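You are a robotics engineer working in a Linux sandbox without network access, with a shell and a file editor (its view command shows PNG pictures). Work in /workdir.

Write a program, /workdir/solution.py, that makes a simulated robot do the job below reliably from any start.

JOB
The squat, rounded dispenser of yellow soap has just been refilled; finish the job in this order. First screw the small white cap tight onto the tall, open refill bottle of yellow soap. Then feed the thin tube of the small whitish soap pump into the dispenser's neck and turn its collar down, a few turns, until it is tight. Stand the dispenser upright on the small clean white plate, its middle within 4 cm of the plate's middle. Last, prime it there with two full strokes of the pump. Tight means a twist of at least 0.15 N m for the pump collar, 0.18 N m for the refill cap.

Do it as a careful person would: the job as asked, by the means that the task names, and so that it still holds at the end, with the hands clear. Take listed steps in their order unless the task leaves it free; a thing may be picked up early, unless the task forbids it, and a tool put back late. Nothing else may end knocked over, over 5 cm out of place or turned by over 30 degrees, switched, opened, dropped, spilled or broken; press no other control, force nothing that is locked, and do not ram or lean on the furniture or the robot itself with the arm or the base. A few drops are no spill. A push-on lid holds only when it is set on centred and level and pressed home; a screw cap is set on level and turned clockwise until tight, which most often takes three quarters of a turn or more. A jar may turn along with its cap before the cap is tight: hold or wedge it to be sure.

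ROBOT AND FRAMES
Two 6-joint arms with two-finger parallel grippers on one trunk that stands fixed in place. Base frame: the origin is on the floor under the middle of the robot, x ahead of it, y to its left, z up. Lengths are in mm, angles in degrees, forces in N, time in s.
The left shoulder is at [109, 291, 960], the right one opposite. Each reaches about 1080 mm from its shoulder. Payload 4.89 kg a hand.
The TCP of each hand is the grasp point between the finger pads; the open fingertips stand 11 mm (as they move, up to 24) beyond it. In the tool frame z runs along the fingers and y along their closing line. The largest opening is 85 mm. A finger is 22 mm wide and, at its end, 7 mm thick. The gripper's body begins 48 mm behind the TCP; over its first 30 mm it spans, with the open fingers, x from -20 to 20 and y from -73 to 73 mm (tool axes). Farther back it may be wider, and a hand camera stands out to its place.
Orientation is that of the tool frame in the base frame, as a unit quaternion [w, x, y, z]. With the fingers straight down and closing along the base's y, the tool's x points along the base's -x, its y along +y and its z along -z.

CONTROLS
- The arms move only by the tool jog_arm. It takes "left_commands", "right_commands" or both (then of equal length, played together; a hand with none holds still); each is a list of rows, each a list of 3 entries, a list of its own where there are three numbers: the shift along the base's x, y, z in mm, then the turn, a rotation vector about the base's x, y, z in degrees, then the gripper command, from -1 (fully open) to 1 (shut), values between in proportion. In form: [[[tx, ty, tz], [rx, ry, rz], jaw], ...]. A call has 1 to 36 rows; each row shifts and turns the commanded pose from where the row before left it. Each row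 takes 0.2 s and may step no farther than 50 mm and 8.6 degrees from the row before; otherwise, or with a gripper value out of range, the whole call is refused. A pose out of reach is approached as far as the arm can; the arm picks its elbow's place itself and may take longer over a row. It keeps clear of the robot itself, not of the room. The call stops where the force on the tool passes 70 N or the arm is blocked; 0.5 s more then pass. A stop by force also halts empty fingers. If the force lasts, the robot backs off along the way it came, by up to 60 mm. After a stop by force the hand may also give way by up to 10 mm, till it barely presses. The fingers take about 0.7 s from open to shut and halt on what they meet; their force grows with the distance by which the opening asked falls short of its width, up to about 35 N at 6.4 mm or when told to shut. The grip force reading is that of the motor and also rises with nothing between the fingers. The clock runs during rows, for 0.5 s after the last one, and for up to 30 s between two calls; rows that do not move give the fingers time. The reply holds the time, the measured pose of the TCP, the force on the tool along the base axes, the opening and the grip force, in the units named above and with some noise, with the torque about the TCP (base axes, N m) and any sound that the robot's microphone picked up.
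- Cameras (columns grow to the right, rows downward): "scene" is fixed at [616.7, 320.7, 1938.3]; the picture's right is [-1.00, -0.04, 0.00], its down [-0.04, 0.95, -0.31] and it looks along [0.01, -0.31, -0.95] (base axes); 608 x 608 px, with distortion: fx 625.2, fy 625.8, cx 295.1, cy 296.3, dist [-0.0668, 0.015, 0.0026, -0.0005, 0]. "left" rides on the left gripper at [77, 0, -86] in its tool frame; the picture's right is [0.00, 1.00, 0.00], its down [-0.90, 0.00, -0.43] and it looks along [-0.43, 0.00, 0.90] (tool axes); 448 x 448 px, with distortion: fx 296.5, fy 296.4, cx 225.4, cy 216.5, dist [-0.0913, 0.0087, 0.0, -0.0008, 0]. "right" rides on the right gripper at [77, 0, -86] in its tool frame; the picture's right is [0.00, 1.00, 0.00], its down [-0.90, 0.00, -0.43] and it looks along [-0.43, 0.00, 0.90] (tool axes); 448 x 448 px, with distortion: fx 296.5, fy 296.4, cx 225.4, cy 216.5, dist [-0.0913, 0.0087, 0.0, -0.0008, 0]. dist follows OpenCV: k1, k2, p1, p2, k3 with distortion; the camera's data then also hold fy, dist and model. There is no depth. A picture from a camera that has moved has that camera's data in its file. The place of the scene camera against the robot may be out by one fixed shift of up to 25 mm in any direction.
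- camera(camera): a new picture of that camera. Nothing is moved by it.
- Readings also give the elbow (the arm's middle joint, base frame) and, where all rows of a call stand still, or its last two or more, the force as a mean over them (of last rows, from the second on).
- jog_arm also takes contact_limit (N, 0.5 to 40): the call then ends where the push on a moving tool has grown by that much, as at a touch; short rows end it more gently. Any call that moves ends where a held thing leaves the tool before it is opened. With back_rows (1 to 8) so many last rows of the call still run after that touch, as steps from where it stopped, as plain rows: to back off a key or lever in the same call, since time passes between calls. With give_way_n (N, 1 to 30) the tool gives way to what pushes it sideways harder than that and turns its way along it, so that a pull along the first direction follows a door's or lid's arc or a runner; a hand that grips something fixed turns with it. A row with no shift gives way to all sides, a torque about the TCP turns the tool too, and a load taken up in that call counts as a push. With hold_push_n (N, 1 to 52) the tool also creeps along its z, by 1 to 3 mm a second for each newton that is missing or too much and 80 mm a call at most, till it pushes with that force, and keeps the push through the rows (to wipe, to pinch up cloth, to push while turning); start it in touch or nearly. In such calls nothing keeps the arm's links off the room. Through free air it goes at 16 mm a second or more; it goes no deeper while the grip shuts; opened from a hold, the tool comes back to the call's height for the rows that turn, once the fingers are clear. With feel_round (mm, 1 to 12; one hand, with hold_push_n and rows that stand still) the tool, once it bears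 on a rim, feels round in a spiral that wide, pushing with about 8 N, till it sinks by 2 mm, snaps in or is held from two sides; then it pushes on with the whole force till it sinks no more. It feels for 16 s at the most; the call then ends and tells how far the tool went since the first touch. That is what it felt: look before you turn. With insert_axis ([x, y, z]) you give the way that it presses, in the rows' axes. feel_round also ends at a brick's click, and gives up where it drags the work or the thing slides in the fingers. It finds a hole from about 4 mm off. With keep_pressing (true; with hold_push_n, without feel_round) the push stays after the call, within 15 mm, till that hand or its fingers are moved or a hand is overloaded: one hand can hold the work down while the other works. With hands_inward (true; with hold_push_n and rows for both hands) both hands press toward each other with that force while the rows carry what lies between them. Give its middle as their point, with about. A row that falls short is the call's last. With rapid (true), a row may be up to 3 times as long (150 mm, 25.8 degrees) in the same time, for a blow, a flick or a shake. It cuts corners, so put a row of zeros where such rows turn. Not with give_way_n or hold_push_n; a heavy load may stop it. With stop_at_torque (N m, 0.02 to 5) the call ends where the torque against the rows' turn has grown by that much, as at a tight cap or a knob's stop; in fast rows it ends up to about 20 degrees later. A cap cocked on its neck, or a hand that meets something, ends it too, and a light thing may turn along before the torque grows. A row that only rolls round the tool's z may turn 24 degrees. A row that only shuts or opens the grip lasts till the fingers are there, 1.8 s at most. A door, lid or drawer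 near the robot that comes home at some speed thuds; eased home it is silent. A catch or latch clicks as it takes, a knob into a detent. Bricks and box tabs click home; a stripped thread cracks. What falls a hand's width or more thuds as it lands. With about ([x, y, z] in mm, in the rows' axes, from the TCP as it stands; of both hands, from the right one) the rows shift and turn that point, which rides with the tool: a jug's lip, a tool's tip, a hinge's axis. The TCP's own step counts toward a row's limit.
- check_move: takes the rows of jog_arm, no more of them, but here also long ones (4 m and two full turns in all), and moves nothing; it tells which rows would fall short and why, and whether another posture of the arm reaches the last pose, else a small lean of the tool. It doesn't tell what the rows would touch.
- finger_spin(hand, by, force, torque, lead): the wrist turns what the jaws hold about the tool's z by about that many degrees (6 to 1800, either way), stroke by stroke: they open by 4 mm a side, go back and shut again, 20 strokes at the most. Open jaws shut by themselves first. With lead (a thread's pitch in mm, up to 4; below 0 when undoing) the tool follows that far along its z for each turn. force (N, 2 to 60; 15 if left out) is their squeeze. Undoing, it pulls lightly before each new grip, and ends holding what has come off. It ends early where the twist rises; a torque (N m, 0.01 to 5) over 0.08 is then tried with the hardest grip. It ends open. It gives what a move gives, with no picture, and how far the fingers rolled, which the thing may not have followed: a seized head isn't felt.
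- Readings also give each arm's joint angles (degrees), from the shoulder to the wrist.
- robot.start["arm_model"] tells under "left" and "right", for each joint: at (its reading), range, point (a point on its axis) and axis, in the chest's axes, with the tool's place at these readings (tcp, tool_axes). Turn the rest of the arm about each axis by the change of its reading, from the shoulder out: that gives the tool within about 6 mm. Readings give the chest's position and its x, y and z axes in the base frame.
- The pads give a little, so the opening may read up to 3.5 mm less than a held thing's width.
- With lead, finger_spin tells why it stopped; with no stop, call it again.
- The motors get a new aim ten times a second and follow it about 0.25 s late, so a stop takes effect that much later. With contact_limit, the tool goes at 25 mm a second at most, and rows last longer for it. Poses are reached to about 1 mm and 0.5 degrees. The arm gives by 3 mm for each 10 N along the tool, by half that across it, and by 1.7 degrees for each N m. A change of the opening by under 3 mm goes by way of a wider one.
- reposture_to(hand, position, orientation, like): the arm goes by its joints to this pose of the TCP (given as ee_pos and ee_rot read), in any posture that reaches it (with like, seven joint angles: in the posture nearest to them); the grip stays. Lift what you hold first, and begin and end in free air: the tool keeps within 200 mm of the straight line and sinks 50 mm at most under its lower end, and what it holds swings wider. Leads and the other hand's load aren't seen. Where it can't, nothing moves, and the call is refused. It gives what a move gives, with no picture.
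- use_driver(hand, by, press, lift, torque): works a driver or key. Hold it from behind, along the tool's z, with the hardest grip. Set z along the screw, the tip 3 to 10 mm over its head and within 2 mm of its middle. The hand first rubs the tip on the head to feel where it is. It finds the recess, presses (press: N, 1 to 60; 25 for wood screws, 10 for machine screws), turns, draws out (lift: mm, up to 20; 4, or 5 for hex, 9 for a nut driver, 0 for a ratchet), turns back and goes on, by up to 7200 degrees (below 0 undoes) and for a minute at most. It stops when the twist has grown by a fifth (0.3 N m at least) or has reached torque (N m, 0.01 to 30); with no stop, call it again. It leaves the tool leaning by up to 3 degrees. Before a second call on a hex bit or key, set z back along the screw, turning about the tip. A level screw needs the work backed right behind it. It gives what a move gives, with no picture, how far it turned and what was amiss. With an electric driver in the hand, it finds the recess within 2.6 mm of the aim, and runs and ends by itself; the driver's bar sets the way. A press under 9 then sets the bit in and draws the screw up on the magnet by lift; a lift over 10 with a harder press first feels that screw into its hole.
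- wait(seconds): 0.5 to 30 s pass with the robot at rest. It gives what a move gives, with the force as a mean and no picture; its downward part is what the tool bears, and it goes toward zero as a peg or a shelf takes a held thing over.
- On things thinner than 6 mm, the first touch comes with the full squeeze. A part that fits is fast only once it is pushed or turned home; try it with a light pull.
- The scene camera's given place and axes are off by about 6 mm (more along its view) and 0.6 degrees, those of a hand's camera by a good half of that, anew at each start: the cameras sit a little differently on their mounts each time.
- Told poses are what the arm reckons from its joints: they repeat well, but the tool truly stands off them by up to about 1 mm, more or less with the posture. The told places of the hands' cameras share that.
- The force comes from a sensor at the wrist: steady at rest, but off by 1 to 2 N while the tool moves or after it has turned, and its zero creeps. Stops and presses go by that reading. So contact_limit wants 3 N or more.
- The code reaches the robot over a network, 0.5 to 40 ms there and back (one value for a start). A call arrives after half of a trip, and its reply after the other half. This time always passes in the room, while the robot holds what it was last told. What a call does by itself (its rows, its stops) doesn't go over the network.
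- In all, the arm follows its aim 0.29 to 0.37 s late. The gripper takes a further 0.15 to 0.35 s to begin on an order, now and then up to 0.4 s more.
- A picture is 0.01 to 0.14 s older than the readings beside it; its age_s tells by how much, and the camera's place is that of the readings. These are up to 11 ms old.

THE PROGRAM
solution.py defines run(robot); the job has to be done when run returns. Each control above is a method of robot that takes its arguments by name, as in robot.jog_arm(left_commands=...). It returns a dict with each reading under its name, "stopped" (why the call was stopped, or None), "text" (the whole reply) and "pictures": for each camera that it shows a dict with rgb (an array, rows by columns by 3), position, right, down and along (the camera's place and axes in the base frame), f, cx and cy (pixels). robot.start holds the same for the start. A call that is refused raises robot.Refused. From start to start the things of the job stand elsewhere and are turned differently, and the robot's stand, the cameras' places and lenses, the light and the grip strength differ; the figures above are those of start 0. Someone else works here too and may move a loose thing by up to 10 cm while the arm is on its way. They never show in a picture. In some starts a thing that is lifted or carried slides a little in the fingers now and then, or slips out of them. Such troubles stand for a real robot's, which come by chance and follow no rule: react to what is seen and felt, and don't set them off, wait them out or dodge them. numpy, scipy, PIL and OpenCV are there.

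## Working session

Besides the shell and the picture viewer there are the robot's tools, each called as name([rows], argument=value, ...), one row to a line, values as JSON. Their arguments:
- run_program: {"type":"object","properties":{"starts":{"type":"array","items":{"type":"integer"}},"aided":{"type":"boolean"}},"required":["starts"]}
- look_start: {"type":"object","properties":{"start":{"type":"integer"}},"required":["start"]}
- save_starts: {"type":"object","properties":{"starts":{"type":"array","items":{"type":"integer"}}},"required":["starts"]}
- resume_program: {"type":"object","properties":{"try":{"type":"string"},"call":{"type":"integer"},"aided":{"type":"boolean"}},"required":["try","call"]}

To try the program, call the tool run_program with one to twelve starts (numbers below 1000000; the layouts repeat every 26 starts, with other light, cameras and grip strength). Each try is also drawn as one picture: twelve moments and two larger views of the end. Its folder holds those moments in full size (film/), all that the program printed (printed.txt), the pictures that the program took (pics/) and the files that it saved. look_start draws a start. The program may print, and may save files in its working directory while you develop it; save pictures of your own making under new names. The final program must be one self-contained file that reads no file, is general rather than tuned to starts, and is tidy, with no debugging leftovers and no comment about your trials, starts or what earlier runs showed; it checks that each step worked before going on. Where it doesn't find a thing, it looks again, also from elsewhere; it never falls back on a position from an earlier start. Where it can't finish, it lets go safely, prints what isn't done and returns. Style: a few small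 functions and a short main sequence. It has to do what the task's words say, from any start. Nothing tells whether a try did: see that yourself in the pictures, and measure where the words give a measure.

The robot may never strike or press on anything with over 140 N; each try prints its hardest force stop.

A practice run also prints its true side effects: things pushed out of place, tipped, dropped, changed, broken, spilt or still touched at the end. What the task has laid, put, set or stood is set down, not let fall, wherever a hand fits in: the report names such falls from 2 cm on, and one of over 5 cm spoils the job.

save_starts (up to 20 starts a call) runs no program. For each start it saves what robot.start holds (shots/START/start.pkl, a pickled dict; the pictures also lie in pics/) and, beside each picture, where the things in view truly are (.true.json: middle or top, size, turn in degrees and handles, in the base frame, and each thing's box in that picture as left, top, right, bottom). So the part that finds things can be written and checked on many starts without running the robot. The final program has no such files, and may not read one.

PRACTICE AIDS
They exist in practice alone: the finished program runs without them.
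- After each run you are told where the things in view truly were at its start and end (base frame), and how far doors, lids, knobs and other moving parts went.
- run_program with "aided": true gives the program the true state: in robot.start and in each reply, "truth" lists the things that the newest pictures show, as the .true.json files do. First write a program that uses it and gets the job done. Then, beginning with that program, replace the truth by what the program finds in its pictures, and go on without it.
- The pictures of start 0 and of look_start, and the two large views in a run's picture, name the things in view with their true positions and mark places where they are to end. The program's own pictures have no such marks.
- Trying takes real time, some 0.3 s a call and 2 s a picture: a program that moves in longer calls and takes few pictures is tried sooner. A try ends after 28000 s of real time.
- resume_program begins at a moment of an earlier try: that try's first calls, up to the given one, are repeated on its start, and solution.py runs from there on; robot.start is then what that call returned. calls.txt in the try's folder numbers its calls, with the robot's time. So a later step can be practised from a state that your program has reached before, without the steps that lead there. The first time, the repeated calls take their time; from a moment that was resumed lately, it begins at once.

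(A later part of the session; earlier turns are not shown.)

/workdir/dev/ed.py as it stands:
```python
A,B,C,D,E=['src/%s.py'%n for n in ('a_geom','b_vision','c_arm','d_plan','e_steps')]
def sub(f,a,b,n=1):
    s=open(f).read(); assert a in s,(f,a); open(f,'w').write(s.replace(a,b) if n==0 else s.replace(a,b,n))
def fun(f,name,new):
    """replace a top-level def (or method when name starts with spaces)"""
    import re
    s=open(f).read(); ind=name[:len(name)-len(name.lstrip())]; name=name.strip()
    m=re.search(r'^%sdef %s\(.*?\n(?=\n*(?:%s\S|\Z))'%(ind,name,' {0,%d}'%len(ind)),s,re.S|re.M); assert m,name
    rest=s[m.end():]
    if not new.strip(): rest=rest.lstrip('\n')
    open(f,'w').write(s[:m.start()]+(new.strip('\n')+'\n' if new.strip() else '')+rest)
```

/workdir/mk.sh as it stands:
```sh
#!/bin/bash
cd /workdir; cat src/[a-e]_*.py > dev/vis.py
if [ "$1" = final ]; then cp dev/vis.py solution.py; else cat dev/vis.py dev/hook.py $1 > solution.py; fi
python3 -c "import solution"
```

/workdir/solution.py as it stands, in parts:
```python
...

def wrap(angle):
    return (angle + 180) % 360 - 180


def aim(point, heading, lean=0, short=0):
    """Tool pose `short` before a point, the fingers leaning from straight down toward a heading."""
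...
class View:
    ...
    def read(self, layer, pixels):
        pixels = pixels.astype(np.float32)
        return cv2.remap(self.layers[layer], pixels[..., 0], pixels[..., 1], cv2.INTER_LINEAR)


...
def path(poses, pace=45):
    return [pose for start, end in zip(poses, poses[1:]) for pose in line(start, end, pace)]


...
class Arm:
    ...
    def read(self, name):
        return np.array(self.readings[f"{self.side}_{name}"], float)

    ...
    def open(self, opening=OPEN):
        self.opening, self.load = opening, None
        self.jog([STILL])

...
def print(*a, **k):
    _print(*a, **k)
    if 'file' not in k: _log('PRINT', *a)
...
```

```bash
cd /workdir && cat src/c_arm.py src/d_plan.py
```

```text
# ---------------------------------------------------------------- the arms

SHOULDER = np.array([60.0, 420.0, 960.0])  # of the left arm; the right one is its mirror image
JOINT_RANGE = np.array([[-110, -85, 16, -55, 28, -166], [110, 100, 155, 260, 138, 166]])
CAMERA = np.array([77.0, 0.0, -86.0])  # in the tool frame
OPEN = 85.0
STILL = np.zeros(6)
ASKED_STOPS = ("force on the tool changed", "torque grew", "it sank")


@lru_cache
def hand_spheres(opening):
    """The fingers and the rest of the hand, in the tool frame."""
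    tip, half = np.interp(opening, (0, 30, 48, 66, OPEN), (24, 23, 21, 17, 11)), opening / 2
    finger = np.vstack([beads((x, half + 4, tip - 5), (x, half + 5, tip - 29), 7, 3) for x in (-5, 5)]
                       + [beads((0, half + 11, tip - 38), (0, half + 20, tip - 54), 15, 2), [0, 52, -76, 20]])
    body = [[0, 12, -72, 26], [0, -12, -72, 26], [83, 0, -96, 20], [52, 0, -114, 20], [-42, 0, -92, 20]]
    return np.vstack([finger, finger * (1, -1, 1, 1)]), np.vstack([body, beads(-118 * Z, -250 * Z, 42, 5)])


def gape(name):
    """How wide the fingers open to take a thing."""
    return min(SHAPES[name].widths[0] + 24, OPEN)


def line(start, end, pace=45):
    """Poses along the straight way from one pose to another, a row apart."""
    way, swing = at(end) - at(start), turn_between(start, end)
    count = int(max(norm(way) / pace, norm(swing) / 8)) + 1
    return [shift(way * part) @ turn_about(at(start), swing * part) @ start for part in np.arange(1, count + 1) / count]


def path(poses, pace=45):
    return [pose for start, end in zip(poses, poses[1:]) for pose in line(start, end, pace)]


def thinned(poses):
    """Every third pose, ending on the last."""
    return poses[::-3][::-1]


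class Arm:
    """One arm. `load` names what it holds, `hold` is that thing's pose in the tool frame.

    While a cap or pump is in the air, `source` is the tool pose at which it was picked up.
    """

    def __init__(self, robot, readings, side):
        self.robot, self.readings, self.side = robot, readings, side
        self.mirror = np.array([1, 1 if side == "left" else -1, 1])
        self.rest = aim((370, 450, 1200) * self.mirror, 0)
        self.opening, self.camera_fix = OPEN, np.eye(4)
        self.load = self.hold = self.source = None

    def read(self, name):
        return np.array(self.readings[f"{self.side}_{name}"], float)

    @property
    def pose(self):
        swing = Rotation.from_quat(np.roll(self.read("ee_rot"), -1)).as_rotvec(degrees=True)
        return shift(self.read("ee_pos")) @ turn(swing)

    def posture(self, pose):
        """The joint angles that give a tool pose, and the spheres of the arm's links then."""
        across, _, along = pose[:3, :3].T * self.mirror
        wrist = at(pose) * self.mirror - 242 * along - SHOULDER
        pan = np.arctan2(wrist[1], wrist[0]) + np.arcsin(134 / max(norm(wrist[:2]), 134))
        out, aside, _ = turn(np.degrees(pan) * Z)[:3, :3].T
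        dip = np.arctan2(-along @ out, -along[2])
        link = np.cos(dip) * out - np.sin(dip) * Z
        knee = wrist - 100 * link
        bend = np.arccos(np.clip(((knee @ out) ** 2 + knee[2] ** 2 - 425 ** 2 - 392 ** 2) / (2 * 425 * 392), -1, 1))
        lift = np.arctan2(knee @ out, knee[2]) - np.arctan2(392 * np.sin(bend), 425 + 392 * np.cos(bend))
        roll = np.arctan2(np.cross(link, across) @ along, -link @ across)
        elbow = 425 * (np.sin(lift) * out + np.cos(lift) * Z)
        links = np.vstack([beads(elbow, knee + 127 * aside, 50, 8), beads(knee + 150 * aside, knee, 48, 4),
                           beads(knee - 20 * link, wrist, 48, 3), beads(-138 * aside, elbow - 138 * aside, 68, 5)])
        links[:, :3] = (links[:, :3] + SHOULDER) * self.mirror
        return np.degrees([pan, lift, bend, lift + bend - dip, np.arccos(-along @ aside), roll]), links

    def spheres(self, pose, opening=None):
        hand = hand_spheres(self.opening if opening is None else opening)
        return np.vstack([placed(pose, np.vstack(hand)), self.posture(pose)[1]])

    def sleeve(self, pose):
        """The spheres of the arm's links, with the distance that the robot keeps from them."""
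        return self.posture(pose)[1] + (0, 0, 0, 18)

    def zone(self, pose, opening=None):
        """The spheres that the other arm has to keep out of."""
        return np.vstack([self.spheres(pose, opening), self.sleeve(pose)])

    def easy_heading(self, point):
        """The heading of the downward tool at which the wrist is in the middle of its roll."""
        return self.posture(aim(point, 0))[0][0] * self.mirror[1]

    def check_grip(self):
        name, width = self.load, round(float(self.read("width")))
        if name and width < self.opening - 8:
            self.opening, self.load = max(width, 0), name if width > 0 else None
            raise Trouble(f"the {name} has slipped")

    def jog(self, steps, squeeze=False, **options):
        """Play steps of shift and turn. Tells whether a stop that was asked for ended them."""
        jaw = 1.0 if squeeze or self.load else 1 - 2 * self.opening / OPEN
        rows = [[step[:3], step[3:], jaw] for step in np.array(steps, float).tolist()]
        for first in range(0, len(rows), 36):
            self.readings.update(self.robot.jog_arm(**{f"{self.side}_commands": rows[first:first + 36]}, **options))
            self.check_grip()
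            stopped = self.readings["stopped"]
            if stopped and not any(words in stopped for words in ASKED_STOPS):
                raise Trouble(f"the {self.side} arm: {stopped}")
            if "out of reach" in self.readings["text"]:
                raise Trouble(f"the {self.side} arm fell short")
            if stopped:
                return True
        return False

    def move(self, *waypoints, pace=45, **options):
        poses = [self.pose] + path([self.pose, *waypoints], pace)
        steps = [[*(at(end) - at(start)), *turn_between(start, end)] for start, end in zip(poses, poses[1:])]
        return self.jog(steps + [STILL] * 2, **options)

    def lower(self, depth, limit=4):
        """Go down gently until something is touched. Tells whether it was."""
        return self.move(shift(-depth * Z) @ self.pose, pace=2, contact_limit=limit)

    def roll(self, angle, pace=22, **options):
        count = int(abs(angle) / pace) + 1
        return self.jog([[0, 0, 0, 0, 0, angle / count]] * count, **options)

    def open(self, opening=OPEN):
        self.opening, self.load = opening, None
        self.jog([STILL])

    def note_hold(self, pose):
        """Note where the held thing is. Along their closing line, the fingers centre it."""
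        self.hold = inv(self.pose) @ pose
        self.hold[1, 3] = 0

    def close(self, name, pose):
        """Grip the thing that is at this pose."""
        self.jog([STILL], squeeze=True)
        self.opening, self.load, self.source = round(float(self.read("width"))), name, None
        self.note_hold(pose)
        if min(abs(self.opening - width) for width in SHAPES[name].widths) > 4:
            raise Trouble(f"the fingers did not close on the {name}")

    def release(self, back=80):
        self.open(gape(self.load))
        self.move(self.pose @ shift(-back * Z), pace=15)


# ---------------------------------------------------------------- room to move

ENOUGH, AMPLE = 8.0, 25.0  # room around the arm: the least that will do, and beyond which more is no better
BACK = shift(-80 * Z)      # from a grip to where the hand looks before it goes in
LOW, HIGH = 8.0, 32.0      # how high a vessel is lifted: over bare counter, over the plate's rim
LEVEL_LEANS = (65, 58)     # of fingers that grip a vessel below its cap or pump
NOTHING = np.zeros((0, 4))


class Cell:
    """The robot and what it knows: `things` has the poses of those that stand or lie on the counter."""

    def __init__(self, robot):
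        readings = dict(robot.start)
        self.robot, self.arms = robot, [Arm(robot, readings, side) for side in HANDS]
        self.things, self.doubted, self.mounted = {}, {}, {}  # mounted: the pose of its cap or pump on a vessel
        self.edge, self.clutter, self.scene_fix = 450.0, NOTHING, np.eye(4)
        self.margin, self.turned, self.strokes, self.homes = 0, 0, 0, {}

    def other(self, arm):
        return self.arms[1 - self.arms.index(arm)]

    def nearest(self, point):
        return self.arms[int(point[1] < 0)]

    def view(self, arm=None):
        camera, fix = (arm.side, arm.camera_fix) if arm else ("scene", self.scene_fix)
        cover = np.vstack([each.spheres(each.pose) for each in self.arms])
        return View(self.robot.camera(camera=camera)["pictures"][camera], fix, cover)

    def bulk(self, name, pose):
        spheres = SHAPES[name].spheres
        if name in self.mounted:
            spheres = np.vstack([spheres, placed(self.mounted[name], SHAPES[CLOSURES[name].part].spheres)])
        return placed(pose, spheres)

    def obstacles(self, *but):
        things = [self.bulk(name, pose) for name, pose in self.things.items() if name not in but]
        return np.vstack([self.clutter, *things])

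    def room(self, arm, poses, obstacles, opening=None, load=NOTHING):
        """The least gap around an arm on its way through tool poses; minus infinity where it cannot go."""
        angles = np.array([arm.posture(pose)[0] for pose in [arm.pose, *poses]])
        spare = np.minimum(angles - JOINT_RANGE[0], JOINT_RANGE[1] - angles)
        if spare[1:].min() < min(self.margin, spare[0].min()) or (abs(np.diff(angles[1:], axis=0)) > 90).any():
            return -np.inf
        spheres = np.vstack([part for pose in poses for part in (arm.spheres(pose, opening), placed(pose, load))])
        x, _, z, radius = spheres[(spheres[:, 0] > 250) & (spheres[:, 3] >= 20)].T
        cabinet = np.maximum(self.edge + 350 - x, 1390 - z)
        return min(gap(spheres, obstacles) - self.margin, (np.minimum(z - COUNTER + 5, cabinet) - radius).min())


def choose(options, room, purpose, least=ENOUGH):
    """Of (cost, option) pairs, the option that has the most room left after its cost."""
    best, top = None, -np.inf
    for cost, option in sorted(options, key=lambda entry: entry[0]):
        if AMPLE - cost <= top:
            break
        space = min(room(option), AMPLE)
        if space >= least and space - cost > top:
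            best, top = option, space - cost
    if best is None:
        raise Trouble(f"there is no room to {purpose}")
    return best


def possible(planner, *arguments):
    """A planner's plan, or None if it finds no room."""
    with suppress(Trouble):
        return planner(*arguments)
    return None


def travel(cell, arm, goal):
    """Bring the tool to a pose by a short way that is clear of the things and the other arm."""
    other, start = cell.other(arm), arm.pose
    if not other.load and goal is not arm.rest and gap(arm.spheres(goal), other.spheres(other.pose)) < 100:
        travel(cell, other, other.rest)
    obstacles = np.vstack([cell.obstacles(arm.load), other.zone(other.pose)])
    load = cell.bulk(arm.load, arm.hold) if arm.load else NOTHING
    routes, roll = [[start, goal]], (arm.posture(start)[0][5] + arm.posture(goal)[0][5]) / 2 * arm.mirror[1]
    for height in COUNTER + np.array([160, 240, 320, 390]):
        up, over = (shift(max(height - pose[2, 3], 0) * Z) @ pose for pose in (start, goal))
        routes += [[start, up, goal], [start, over, goal], [start, up, over, goal]]
        for point in np.linspace((at(up) + at(over)) / 2, at(arm.rest), 4)[:3]:
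            routes.append([start, up, aim(point, arm.easy_heading(point) + roll), over, goal])

    def room(route):
        space = cell.room(arm, path(route)[:-1] or [goal], obstacles, load=load)
        return min(space, 5 * space)

    least = min(room([start] * 3), 0) - 20
    arm.move(*choose([(len(path(route)) / 2, route) for route in routes], room, f"move the {arm.side} arm", least)[1:])


def grips(name, pose, leans):
    """Tool poses that grip a thing, each with its cost, which grows along `leans`."""
    for cost, lean in enumerate(leans):
        if name == "cap":
            beyond = (10.5 - 11 * np.sin(np.radians(abs(lean)))) / np.cos(np.radians(lean))
            poses = [aim(at(pose) + 14 * Z, heading, lean, 23 - beyond) for heading in range(0, 360, 15)]
        elif name == "pump":
            poses = [aim(apply(pose, 14 * Z), bearing(-pose[:3, 2]), lean, 15) @ turn(roll * Z) for roll in (0, 180)]
        elif name == "bottle":
            poses = [aim(at(pose) + 92 * Z, heading, lean, 5) for heading in range(0, 360, 10)]
        elif lean == "neck":
            poses = [aim(at(pose) + 137 * Z, heading) for heading in range(0, 360, 30)]
        else:
            poses = [pose @ aim((80 - lean / 8) * Z, heading, lean, 12) for heading in (0, 180)]
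        yield from ((3 * cost, grip) for grip in poses)


def approach(grip):
    """Tool poses on the way into a grip."""
    return [shift(120 * Z) @ grip @ BACK, grip @ BACK, grip]


def strain(arm, pose):
    """A small cost for a wrist far from its middle or a stretched arm."""
    _, _, bend, _, sway, roll = arm.posture(pose)[0]
    return (roll / 80) ** 2 + ((sway - 90) / 40) ** 2 + max(40 - bend, 0) / 5


@dataclass
class Plan:
    """Tool poses for closing a vessel: one arm holds it, the other picks its part up and sets it on."""
    holder: Arm
    worker: Arm
    hold: np.ndarray
    pick: np.ndarray = None
    put: np.ndarray = None


def best_grip(cell, arm, name, leans, obstacles):
    options = [(cost + strain(arm, grip), grip) for cost, grip in grips(name, cell.things[name], leans)]
    return choose(options, lambda grip: cell.room(arm, approach(grip), obstacles, gape(name)), f"grip the {name}")


def plan_closing(cell, vessel, holder, worker):
    closure = CLOSURES[vessel]
    part, neck = closure.part, at(cell.things[vessel]) + (SHAPES[vessel].top - closure.depth) * Z
    around = cell.obstacles(vessel, part)
    turning = [aim(neck + 25 * Z, worker.easy_heading(neck) + roll) for roll in range(-120, 121, 30)]
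    if cell.room(worker, [*turning, shift((SHAPES[part].top + 15) * Z) @ turning[-1]], around, gape(part)) < ENOUGH:
        raise Trouble(f"there is no room to turn the {part}")
    hold = best_grip(cell, holder, vessel, LEVEL_LEANS, np.vstack([cell.obstacles(vessel), worker.sleeve(turning[0])]))
    if vessel in cell.mounted:
        return Plan(holder, worker, hold)
    held = holder.zone(hold, SHAPES[vessel].widths[0])
    pick = best_grip(cell, worker, part, closure.leans, np.vstack([cell.obstacles(part), held]))

    def room(put):
        way = path([put @ shift(-45 * Z), put, shift(closure.hover) @ put])
        return cell.room(worker, way, np.vstack([around, held]), gape(part))

    puts = [shift(neck) @ turn(yaw * Z) @ inv(cell.things[part]) @ pick for yaw in range(0, 360, 5)]
    options = [(strain(worker, put), put) for put in puts]
    return Plan(holder, worker, hold, pick, choose(options, room, f"set the {part} on"))


def plan_either_way(cell, vessel):
    """A plan for closing a vessel where it stands, rather by the arm that is nearer to its part."""
    near = cell.nearest(at(cell.things.get(CLOSURES[vessel].part, cell.things[vessel])))
    far = cell.other(near)
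    return possible(plan_closing, cell, vessel, far, near) or plan_closing(cell, vessel, near, far)


def plan_carry(cell, name, targets, lift):
    """The arm and its tool poses, from grip to release, that bring a vessel to one of the target poses."""
    pose, obstacles, up = cell.things[name], cell.obstacles(name), shift(lift * Z)
    leans = LEVEL_LEANS if name == "bottle" or name in cell.mounted else (0, 25, 45, 60, "neck")
    starts = [(cost + strain(arm, grip), arm, grip) for arm in cell.arms for cost, grip in grips(name, pose, leans)
              if cell.room(arm, approach(grip), obstacles, gape(name)) > ENOUGH]
    options = []
    for (cost, arm, grip), target, detour in product(starts, targets, (0, 110, -110)):
        end = target @ inv(pose) @ grip
        middle = shift((at(end) - at(grip)) / 2 + detour * turn(bearing(at(end) - at(grip)) * Z)[:3, 1])
        middle = middle @ turn_about(at(grip), turn_between(grip, end) / 2) @ grip
        if detour == 0 or middle[0, 3] > cell.edge + 70:
            cost += strain(arm, end) + norm(turn_between(grip, end)) / 40 + abs(detour) / 30
            options.append((cost, (arm, [grip, up @ grip, up @ middle, up @ end, end])))

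    def room(option):
        arm, way = option
        swept = np.vstack([cell.bulk(name, each @ inv(way[0]) @ pose) for each in path(way[1:])])
        return min(cell.room(arm, [way[0], *path(way), *approach(way[-1])[::-1]], obstacles, gape(name)),
                   gap(swept, cell.obstacles(name, "plate") if lift == HIGH else obstacles))

    return choose(options, room, f"carry the {name}")


def plan_press(cell):
    """The arm that presses the pump's head with the side of its shut fingers, and its poses before and over it."""
    head, obstacles, options = at(cell.things["dispenser"]) + 161 * Z, cell.obstacles("dispenser"), []
    for arm, heading, lean in product(cell.arms, range(-80, 81, 10), (35, 45, 55)):
        over = aim(head + 20 * Z, heading, lean) @ shift((-11, 0, -24))
        way = [shift(-90 * turn(heading * Z)[:3, 0]) @ over, over, shift(-40 * Z) @ over]
        options.append((abs(lean - 45) / 5 + strain(arm, over) + len(line(arm.pose, over)) / 4, (arm, *way)))
    return choose(options, lambda option: cell.room(option[0], option[1:], obstacles), "press the pump")[:3]


def ways_home(name, pose, home):
    """Costs and tool poses at grip and release that bring a cap or pump back to where it first lay."""
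    yaw = 0 if SHAPES[name].round else bearing(home[:3, 2]) - bearing(pose[:3, 2])
    for (cost, pick), skew in product(grips(name, pose, (0, 20, -20, 40)), (0, 25, -25)):
        yield cost + abs(skew) / 5, pick, shift(at(home - pose)) @ turn_about(at(pose), (yaw + skew) * Z) @ pick


def quarter_turns(pose, home):
    """Costs and tool poses at grip and release that tip the cap from its top on its side, or from there upright.

    Where it is left on its side, the grip for the next turn is given too.
    """
    def tool(point, toward, lean):
        return aim(point, toward, lean, 19 if lean else 12) @ turn(roll * Z)

    headings, facing = range(0, 360, 30), bearing(-pose[:3, 2])
    for y, heading, roll in product((0, -120, 120), headings, (0, 180)):
        spot = at(home) + (0, y, 16)
        if pose[2, 2] < -0.9:
            for first in headings:
                yield 0, tool(apply(pose, 4 * Z), first, 45), tool(spot, heading, -45), tool(spot, heading, 45)
        else:
            yield 0, tool(apply(pose, 14 * Z), facing, 45), tool(spot - 2 * Z, heading, -45)
            yield 50, tool(apply(pose, 9 * Z), facing, 0), tool(spot, heading, 0), tool(spot, heading, 45)


def plan_transfer(cell, name, ways):
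    """The arm and its tool poses at grip and release for one of these ways to move a cap or pump."""
    def room(option):
        return min(cell.room(option[0], approach(grip), cell.obstacles(name), gape(name)) for grip in option[1:])

    return choose([(cost + sum(strain(arm, pose) for pose in poses), (arm, *poses))
                   for (cost, *poses), arm in product(ways, cell.arms)], room, f"get at the {name}", least=-4)[:3]
```

```bash
cd /workdir && cat src/e_steps.py
```

```text
# ---------------------------------------------------------------- looking

def locate(cell, view, names):
    """Bring the places of these things up to date. Gives the names of those that the view shows."""
    seen = set()
    for name in names:
        if (pose := find(view, name, cell.things)) is not None:
            seen.add(name)
            cell.things[name] = pose
    return seen


def look_down(cell, arm, point, height):
    """A view from about straight above a point, the fingers this high over it."""
    other, arm.opening = cell.other(arm), OPEN
    obstacles = np.vstack([cell.obstacles(), other.zone(other.pose if other.load else other.rest)])
    poses = [(lean / 5, aim(point, heading, lean, height) @ shift(-(70 + lean) * X))
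             for lean, heading in product((0, 20, 40), range(0, 360, 20))]
    travel(cell, arm, choose([(cost + strain(arm, pose) + len(line(arm.pose, pose)) / 4, pose) for cost, pose in poses],
                             lambda pose: cell.room(arm, [pose], obstacles), "look from above"))
    return cell.view(arm)


def look_at_mouth(cell, arm, vessel):
    """Tell whether a vessel's mouth shows open, and if so take its place from that."""
    pose = cell.things[vessel]
    seen = find_mouth(look_down(cell, arm, apply(pose, SHAPES[vessel].top * Z), 60), vessel, pose)
    cell.things[vessel] = pose if seen is None else seen
    return seen is not None


def search(cell, *names):
    """Look at all loose things with the scene camera, and with the hand cameras for those of these that it misses."""
    clear_hands(cell)
    used = [CLOSURES[vessel].part for vessel in cell.mounted]
    missing = set(names) - locate(cell, cell.view(), [name for name in SHAPES if name not in used])
    spots = [at(cell.things[name]) for name in missing if name in cell.things]
    spots += [np.array([cell.edge + x, y, COUNTER]) for x, y in product((90, 260), (-130, -380, 130, 380))]
    for spot in spots:
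        if missing:
            with suppress(Trouble):
                missing -= locate(cell, look_down(cell, cell.nearest(spot), spot, 260), missing)
    clear_hands(cell)
    if missing:
        raise Trouble(f"cannot find the {' and the '.join(missing)}")


def confirm(cell, view, name, tolerance):
    """Make sure that a thing is still about where it was. Gives its pose as it is seen now.

    A place that has been doubted before, and at which the thing was then found anew, is not doubted again.
    """
    known = cell.things[name]
    pose, quality = best_fit(view, name, [known])
    if quality > 0.62 and not differ(name, pose, known, tolerance):
        return pose
    if name in cell.doubted and not differ(name, cell.doubted[name], known, 4):
        return known
    cell.doubted[name] = known
    raise Trouble(f"the {name} may have been moved")


def watch(cell):
    """Make sure that nothing in the scene camera's sight has been moved."""
    view = cell.view()
    for name, pose in cell.things.items():
        pixels = view.pixels(apply(pose, outline(view, SHAPES[name], pose)[0]))
        if all(arm.load != name for arm in cell.arms) and view.read("clear", pixels[None]).mean() > 0.7:
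            confirm(cell, view, name, 15)


def showing_poses(cell, arm, near):
    """Tool poses near this one, first those with bare counter below the held part and, for the camera, behind it."""
    other, load = cell.other(arm), placed(arm.hold, SHAPES[arm.load].spheres)
    obstacles = np.vstack([cell.obstacles(), other.zone(other.pose)])

    def cost(pose):
        eye, tip = np.append(apply(pose, CAMERA), 0), min(placed(pose, load), key=lambda sphere: sphere[2])
        behind = eye + np.outer(COUNTER + np.arange(0, 121, 40) - eye[2], tip - eye) / min(tip[2] - eye[2], -1)
        below = beads((*tip[:2], COUNTER), tip[:3], tip[3], 6)
        backdrop = max(-gap(behind, cell.obstacles()), abs(behind[0, 0] - cell.edge - 130) - 110)
        ground = max(-gap(below, obstacles), cell.edge + 70 - tip[0])
        return np.clip([backdrop, ground], -15, 40).sum() + norm(at(pose) - at(near)) / 4

    poses = [shift((x, y, 0)) @ near for x, y in product(range(-80, 81, 40), repeat=2)]
    return [pose for pose in sorted(poses, key=cost) if cell.room(arm, [pose], obstacles, load=load) > 4] or [near]


def inspect_load(cell, arm, near):
    """Hold a cap or pump near a tool pose and see whether it has slid in the fingers."""
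    finder = find_held_cap if arm.load == "cap" else find_held_pump
    for pose in showing_poses(cell, arm, near)[:6:2]:
        travel(cell, arm, pose)
        seen = finder(View(cell.view(arm).picture, arm.camera_fix), arm.pose @ arm.hold)
        if seen is not None:
            arm.note_hold(seen)
            return


# ---------------------------------------------------------------- handling

def take(cell, arm, name, grip):
    """Go near a thing, looking on the way whether it is still there, and grip it."""
    above, before, _ = approach(grip)
    arm.opening = gape(name)
    travel(cell, arm, above)
    watch(cell)
    arm.move(before, pace=30)
    seen = confirm(cell, cell.view(arm), name, 12)
    if name not in CLOSURES:
        cell.things[name], grip = seen, seen @ inv(cell.things[name]) @ grip
    arm.move(grip @ shift(-70 * Z), grip, pace=12)
    arm.close(name, cell.things[name])
    cell.things[name] = arm.pose @ arm.hold


def pick_up(cell, arm, name, grip):
    take(cell, arm, name, grip)
    del cell.things[name]
    arm.source = grip
    arm.move(arm.pose @ BACK, pace=20)


def lay_down(cell, arm, grip):
    """Lay the held part on the counter: at this tool pose or, if there is no way there, right below the hand."""
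    arm.source = None
    try:
        travel(cell, arm, shift(50 * Z) @ grip)
    finally:
        if arm.load:
            arm.lower((arm.pose - grip)[2, 3])


def follow(cell, arm, steps):
    """Carry a vessel through tool poses. If they lead onto the plate, look at its rim and again over its middle.

    If the dispenser hangs too low for the rim, or the plate has been moved, the hand ends short of the plate.
    """
    foot, plate = rings((0, 32, 19)), at(cell.things["plate"])
    over = [norm(apply(step @ arm.hold, foot) - plate, axis=1).min() < 114 for step in steps]
    if over[0] or not over[-1]:
        arm.move(*thinned(steps))
        return
    rim = over.index(True)
    for leg in (steps[:rim], steps[rim:rim + 5], steps[rim + 5:-1] + steps[-1:]):
        arm.move(*thinned(leg))
        try:
            watch(cell)
            if leg[-1] is not steps[-1] and soap_level(cell.view(arm), arm.pose @ arm.hold) < 65:
                raise Trouble("the dispenser has slid down in the fingers")
        except Trouble:
            arm.move(steps[rim - 1], pace=10)
            raise


def carry(cell, name, arm, way):
    """Bring a vessel along a planned way, low over the counter, and set it down gently."""
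    lift = (way[1] - way[0])[2, 3]
    take(cell, arm, name, way[0])
    try:
        arm.move(shift(lift * Z) @ arm.pose, pace=5)
        follow(cell, arm, path(way[1:4], 6))
    finally:
        arm.lower(lift + 14, 5)
        cell.things[name] = set_down(arm.pose @ arm.hold, cell.things[name])
    search(cell, name)


def free_places(cell, vessel):
    """Other poses on the counter for a vessel, the nearest first."""
    yaws = [0] if SHAPES[vessel].round else range(-90, 90, 30)
    moves = product(range(-200, 201, 40), range(-280, 281, 40), yaws)
    for x, y, yaw in sorted(moves, key=lambda move: norm(np.multiply(move, (1, 1, 0.5))))[1:]:
        pose = shift((x, y, 0)) @ cell.things[vessel] @ turn(yaw * Z)
        if pose[0, 3] > cell.edge + 70 and gap(cell.bulk(vessel, pose), cell.obstacles(vessel)) > AMPLE:
            yield pose


def make_room(cell, planner, vessel, *arguments):
    """A planner's plan for a vessel, which is first moved a little if there is no room where it stands."""
    if plan := possible(planner, cell, vessel, *arguments):
        return plan
    for target in free_places(cell, vessel):
        moved = copy(cell)
        moved.things, moved.margin = {**cell.things, vessel: target}, 6
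        if way := possible(planner, moved, vessel, *arguments) and possible(plan_carry, cell, vessel, [target], LOW):
            cell.homes.setdefault(vessel, cell.things[vessel])
            carry(cell, vessel, *way)
            break
    return planner(cell, vessel, *arguments)


def feel_in(arm, closure, seat):
    """Lower the held cap or pump toward its seat on a neck, feeling round at a touch. Tells whether it got there."""
    def height():
        return (arm.pose @ arm.hold - seat)[2, 3]

    touched = arm.move(*(shift(z * Z) @ seat @ inv(arm.hold) for z in (28, -6)), pace=4.5, contact_limit=4)
    first = height()
    if not touched or first > closure.depth + 25:
        return False
    for radius in (0, 3, 6, 9):
        if radius:
            arm.jog([STILL] * 3, hold_push_n=5, feel_round=radius, insert_axis=[0, 0, -1])
        if height() < closure.depth - (1.5 if first - height() > 4.5 else 6):
            return True
    return False


def seat_part(cell, arm, vessel):
    """Set the held cap or pump over the vessel's neck, or else draw it off again. Tells whether it sits."""
    closure, seated = CLOSURES[vessel], False
    seat = shift(at(cell.things[vessel]) + (SHAPES[vessel].top - closure.depth) * Z)
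    seat = seat @ turn(bearing((arm.pose @ arm.hold)[:3, 0]) * Z)
    hover = seat @ shift(closure.hover) @ inv(arm.hold)
    cell.mounted[vessel], cell.turned = inv(cell.things[vessel]) @ seat, 0
    try:
        arm.move(hover, pace=20)
        seated = feel_in(arm, closure, seat)
    finally:
        if arm.load and not seated:
            del cell.mounted[vessel]
            arm.move(shift(((hover - arm.pose)[2, 3] + 15) * Z) @ arm.pose, pace=10)
    return seated


def set_on(cell, plan, vessel):
    """Pick up the vessel's cap or pump and leave it sitting on the neck."""
    arm, closure = plan.worker, CLOSURES[vessel]
    pick_up(cell, arm, closure.part, plan.pick)
    for _ in range(3):
        inspect_load(cell, arm, shift(closure.hover[2] * Z) @ plan.put)
        if seat_part(cell, arm, vessel):
            arm.release(45)
            return
    raise Trouble(f"the {closure.part} does not go over the neck")


def snug(arm):
    """Turn the held part on in small steps until the twist at rest shows that it is tight."""
    name = arm.load
    arm.open(arm.opening + 6)
    slack, twists = arm.read("moment")[2], []
    arm.close(name, arm.pose)
    while len(twists) < 18 and max(twists, default=0) < 0.38:
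        arm.jog([[0, 0, 0, 0, 0, -2]] + [STILL] * 2)
        twists.append(arm.read("moment")[2] - slack)
    return twists[-1] >= 0.38 or min(twists[-5:]) > 0.21


def screw(cell, arm, vessel):
    """Turn the part that sits on a held vessel clockwise, stroke by stroke, until it is tight."""
    part, seat = CLOSURES[vessel].part, cell.things[vessel] @ cell.mounted[vessel]
    clear, easy = SHAPES[part].top + 6, arm.easy_heading(at(seat))
    heading = easy + 90 if SHAPES[part].round else easy + 150 - (easy + 150 - bearing(seat[:3, 0])) % 180
    arm.opening = gape(part)
    travel(cell, arm, aim(at(seat), heading, 0, 28 + clear))
    for _ in range(7):
        arm.move(aim(at(seat), heading, 0, 28 - min(cell.turned / 360, 2) * PITCH), pace=15)
        arm.close(part, arm.pose)
        wrist = arm.read("joint angles")[-1]
        tight = arm.roll(easy - 90 - heading, 12, hold_push_n=4, stop_at_torque=0.3) and snug(arm)
        stroke = abs(arm.read("joint angles")[-1] - wrist)
        if tight and cell.turned + stroke < 250:
            arm.roll(stroke + 10, 12)
            raise Trouble(f"the {part} binds before it has gone down its thread")
        cell.turned, heading = cell.turned + stroke, heading - stroke
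        cell.mounted[vessel] = cell.mounted[vessel] @ turn(-stroke * Z)
        arm.release(clear)
        if tight:
            return
        if heading < easy - 20:
            arm.roll(180)
            heading += 180
    raise Trouble(f"the {part} turns without getting tight")


def transfer(cell, name, arm, pick, put):
    pick_up(cell, arm, name, pick)
    lay_down(cell, arm, put)
    cell.things[name] = put @ arm.hold
    search(cell, name)


def right_cap(cell):
    """Turn the cap over, if a close look confirms that its open end is not down."""
    for _ in range(5):
        pose = cell.things["cap"]
        if pose[2, 2] < 0.9:
            locate(cell, look_down(cell, cell.nearest(at(pose)), at(pose), 200), ["cap"])
            clear_hands(cell)
        if cell.things["cap"][2, 2] > 0.9:
            return
        transfer(cell, "cap", *plan_transfer(cell, "cap", quarter_turns(cell.things["cap"], cell.homes["cap"])))
    raise Trouble("the cap does not stay upright")


def ready_part(cell, vessel):
    """Find a vessel's cap or pump. If it has fallen over or into an awkward spot, put it as it first lay."""
    name = CLOSURES[vessel].part
    search(cell, name)
    if name == "cap":
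        right_cap(cell)
    pose, home = cell.things[name], cell.homes[name]
    if differ(name, pose, home, 20) and not possible(plan_either_way, cell, vessel):
        if plan := possible(plan_transfer, cell, name, ways_home(name, pose, home)):
            transfer(cell, name, *plan)


def close_vessel(cell, vessel):
    search(cell, vessel)
    if vessel in cell.mounted and look_at_mouth(cell, cell.nearest(at(cell.things[vessel])), vessel):
        del cell.mounted[vessel]
    if vessel not in cell.mounted:
        ready_part(cell, vessel)
    plan = make_room(cell, plan_either_way, vessel)
    take(cell, plan.holder, vessel, plan.hold)
    if vessel not in cell.mounted:
        look_at_mouth(cell, plan.worker, vessel)
        set_on(cell, plan, vessel)
    screw(cell, plan.worker, vessel)


def stroke_pump(arm, top):
    """Press the pump's head from this tool pose down to its stop and let it come up again."""
    arm.move(shift(5 * Z) @ top, pace=5)
    idle = arm.read("ft_force")[2]
    arm.move(shift(-18 * Z) @ top, pace=4)
    depth = 18
    while arm.read("ft_force")[2] - idle < 18 and depth < 28:
        arm.jog([[0, 0, -2, 0, 0, 0]] + [STILL] * 2)
        depth += 2
    full = (top - arm.pose)[2, 3] > 10 and arm.read("ft_force")[2] - idle > 15
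    arm.jog([[0, 0, (depth + 6) / 6, 0, 0, 0]] * 6 + [STILL] * 3)
    if not full:
        raise Trouble("the pump did not make a full stroke")


def clear_hands(cell):
    """Lay back what is in the air, let go of whatever is held, and take both arms back."""
    for arm in sorted(cell.arms, key=lambda each: each.load in CLOSURES):
        if arm.load and arm.source is not None:
            lay_down(cell, arm, arm.source)
        if arm.load:
            arm.release()
        if norm(at(arm.pose) - at(arm.rest)) > 5:
            travel(cell, arm, arm.rest)


# ---------------------------------------------------------------- the job

def calibrate(cell):
    """Correct the hand cameras by the counter's grain, then the scene camera by what they see of it."""
    scene, points, pixels = cell.view(), [], []
    for arm in cell.arms:
        centre, views = np.array([680, 200, COUNTER + 270]) * arm.mirror, []
        for side, roll in ((55, 70), (-55, 70), (-55, -70), (55, -70)) * arm.mirror[1:2]:
            travel(cell, arm, aim(centre + side * Y, arm.easy_heading(centre) + roll))
            views.append(cell.view(arm))
        travel(cell, arm, arm.rest)
        arm.camera_fix = mount_fix(views, centre)
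        for view in (View(view.picture, arm.camera_fix, view.cover) for view in views):
            near, far = grain_matches(view, scene, centre)
            points.append(view.on_level(near, COUNTER))
            pixels.append(far)
    points, pixels = np.vstack(points), np.vstack(pixels)
    cell.scene_fix = solve_fix(lambda fix: View(scene.picture, fix).pixels(points) - pixels, 8, 0.25)


def map_counter(cell):
    """Find the counter's front edge, the things of the job and whatever else stands behind them."""
    view = cell.view()
    cell.edge = find_edge(view)
    search(cell, "bottle", "dispenser", "cap", "pump", "plate")
    cell.homes = {"cap": set_down(cell.things["cap"], shift(COUNTER * Z)), "pump": cell.things["pump"]}
    known = np.vstack([cell.obstacles() + (0, 0, 0, 18), [*at(cell.things["plate"]), 100]])
    cell.clutter = find_clutter(view, known, cell.edge)


def cap_bottle(cell):
    close_vessel(cell, "bottle")


def return_bottle(cell):
    if "bottle" in cell.homes:
        search(cell, "bottle")
        carry(cell, "bottle", *plan_carry(cell, "bottle", [cell.homes["bottle"]], LOW))


def fit_pump(cell):
    close_vessel(cell, "dispenser")


def stand_on_plate(cell):
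    def off_middle():
        return norm(at(cell.things["dispenser"] - cell.things["plate"])[:2]) > 30

    search(cell, "dispenser", "plate")
    if off_middle():
        targets = [cell.things["plate"] @ shift(6 * Z) @ turn(yaw * Z) for yaw in range(0, 360, 20)]
        carry(cell, "dispenser", *make_room(cell, plan_carry, "dispenser", targets, HIGH))
    if off_middle():
        raise Trouble("the dispenser is not in the middle of the plate")
    cell.things["dispenser"][2, 3] = COUNTER + 6


def prime(cell):
    stand_on_plate(cell)
    arm, before, over = plan_press(cell)
    arm.opening = OPEN
    travel(cell, arm, before)
    confirm(cell, cell.view(arm), "dispenser", 12)
    arm.opening = 0
    arm.move(over, pace=15)
    if not arm.lower(28, 3):
        raise Trouble("the pump's head was not felt")
    top = arm.pose
    while cell.strokes < 2:
        stroke_pump(arm, top)
        cell.strokes += 1
    arm.move(shift(20 * Z) @ arm.pose @ BACK)


STEPS = ((calibrate, "align the cameras"),
         (map_counter, "find the things"),
         (cap_bottle, "screw the cap onto the refill bottle"),
         (fit_pump, "screw the pump into the dispenser"),
         (stand_on_plate, "stand the dispenser on the plate"),
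         (prime, "prime the pump with two strokes"),
         (return_bottle, "leave the refill bottle in its place"),
         (stand_on_plate, "leave the dispenser on the plate"))


def attempt(cell, step, tries=7):
    """Do a step, beginning with free hands, and anew after trouble. Tells whether it worked."""
    for _ in range(tries):
        try:
            clear_hands(cell)
            step(cell)
            return True
        except (Trouble, cell.robot.Refused) as trouble:
            print(f"{step.__name__}: {trouble}")
    return False


def run(robot):
    cell = Cell(robot)
    for index, (step, _) in enumerate(STEPS):
        if not attempt(cell, step):
            attempt(cell, clear_hands)
            print("Not done: " + "; ".join(words for _, words in STEPS[index:]))
            return
```

```bash
cd /workdir && ./mk.sh final && python3 - <<'E'
import ast,re
src=open('solution.py').read()
t=ast.parse(src)
names=[]
for n in ast.walk(t):
    if isinstance(n,(ast.FunctionDef,ast.ClassDef)): names.append(n.name)
    if isinstance(n,(ast.Import,ast.ImportFrom)): names+= [a.asname or a.name for a in n.names]
for n in t.body:
    if isinstance(n,ast.Assign):
        for x in ast.walk(n.targets[0]):
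            if isinstance(x,ast.Name): names.append(x.id)
for n in sorted(set(names)):
    c=len(re.findall(r'\b'+n+r'\b',src))
    if c<2: print('unused',n)
# unused locals/args
for f in ast.walk(t):
    if isinstance(f,ast.FunctionDef):
        st={x.id for x in ast.walk(f) if isinstance(x,ast.Name) and isinstance(x.ctx,ast.Store)}|{a.arg for a in f.args.args}
        ld={x.id for x in ast.walk(f) if isinstance(x,ast.Name) and isinstance(x.ctx,ast.Load)}
        u=st-ld-{'_','self'}
        if u: print(f.name,u)
print(max(len(l) for l in src.splitlines()), len(src.splitlines()))
E
grep -n "truth\|open(" solution.py | head; cp -r src dev/src_024
```

```text
unused run
unused wrap
120 1302
593:    def open(self, opening=OPEN):
611:        self.open(gape(self.load))
1092:    arm.open(arm.opening + 6)
```

```bash
cd /workdir && python3 - <<'E'
import sys; sys.path.insert(0,'dev')
from ed import *
sub(A,'''def wrap(angle):
    return (angle + 180) % 360 - 180


''','')
E
grep -n "wrap" dev/*.py | grep -v "^dev/vis" | head; ./mk.sh final; wc -l solution.py
```

```text
dev/b1.py:25:                if n=='dispenser' and p is not None: err=max(err,abs(wrap(2*(bearing(p[:3,0])-bearing(T[n][:3,0]))))/4)
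dev/hook.py:43:def _wrap(name, after):
dev/hook.py:51:_wrap('find', _after_find)
dev/hook.py:52:_wrap('solve_fix', lambda r, dt, m, *a: _log('   fix', at(r), turn_between(np.eye(4), r).round(2).tolist(), len(m(r)), 'res %.2f' % np.median(abs(m(r)))))
dev/hook.py:53:_wrap('map_counter', lambda r, dt, c: _log('   edge', c.edge, len(c.clutter)))
dev/hook.py:54:_wrap('find_mouth', lambda r, dt, v, n, p: _log('   mouth', None if r is None else at(r - p)))
dev/hook.py:55:for _n in ('find_held_cap', 'find_held_pump'): _wrap(_n, lambda r, dt, v, p: _log('   in hand', None if r is None else (at(r - p), turn_between(p, r))))
dev/hook.py:56:_wrap('soap_level', lambda r, dt, *a: _log('   level', r))
dev/t6.py:16:            out.append('%s%d '%(h[0],i)+('-' if p is None else '%.1f,%.1f/%d q%.2f'%(*(at(p)-at(pose))[:2],wrap(2*turn_between(pose,p)[2])/2,q)))
dev/t9.py:15:        out.append('%s '%k[:3]+('      -        ' if p is None else '%4d,%4d%s q%2d'%(*(at(p)-at(T[k]))[:2],'' if SHAPES[k].round else '/%3d'%(wrap(2*turn_between(T[k],p)[2])/2 if k!='pump' else norm(turn_between(T[k],p))),q*99)))
1298 solution.py
```

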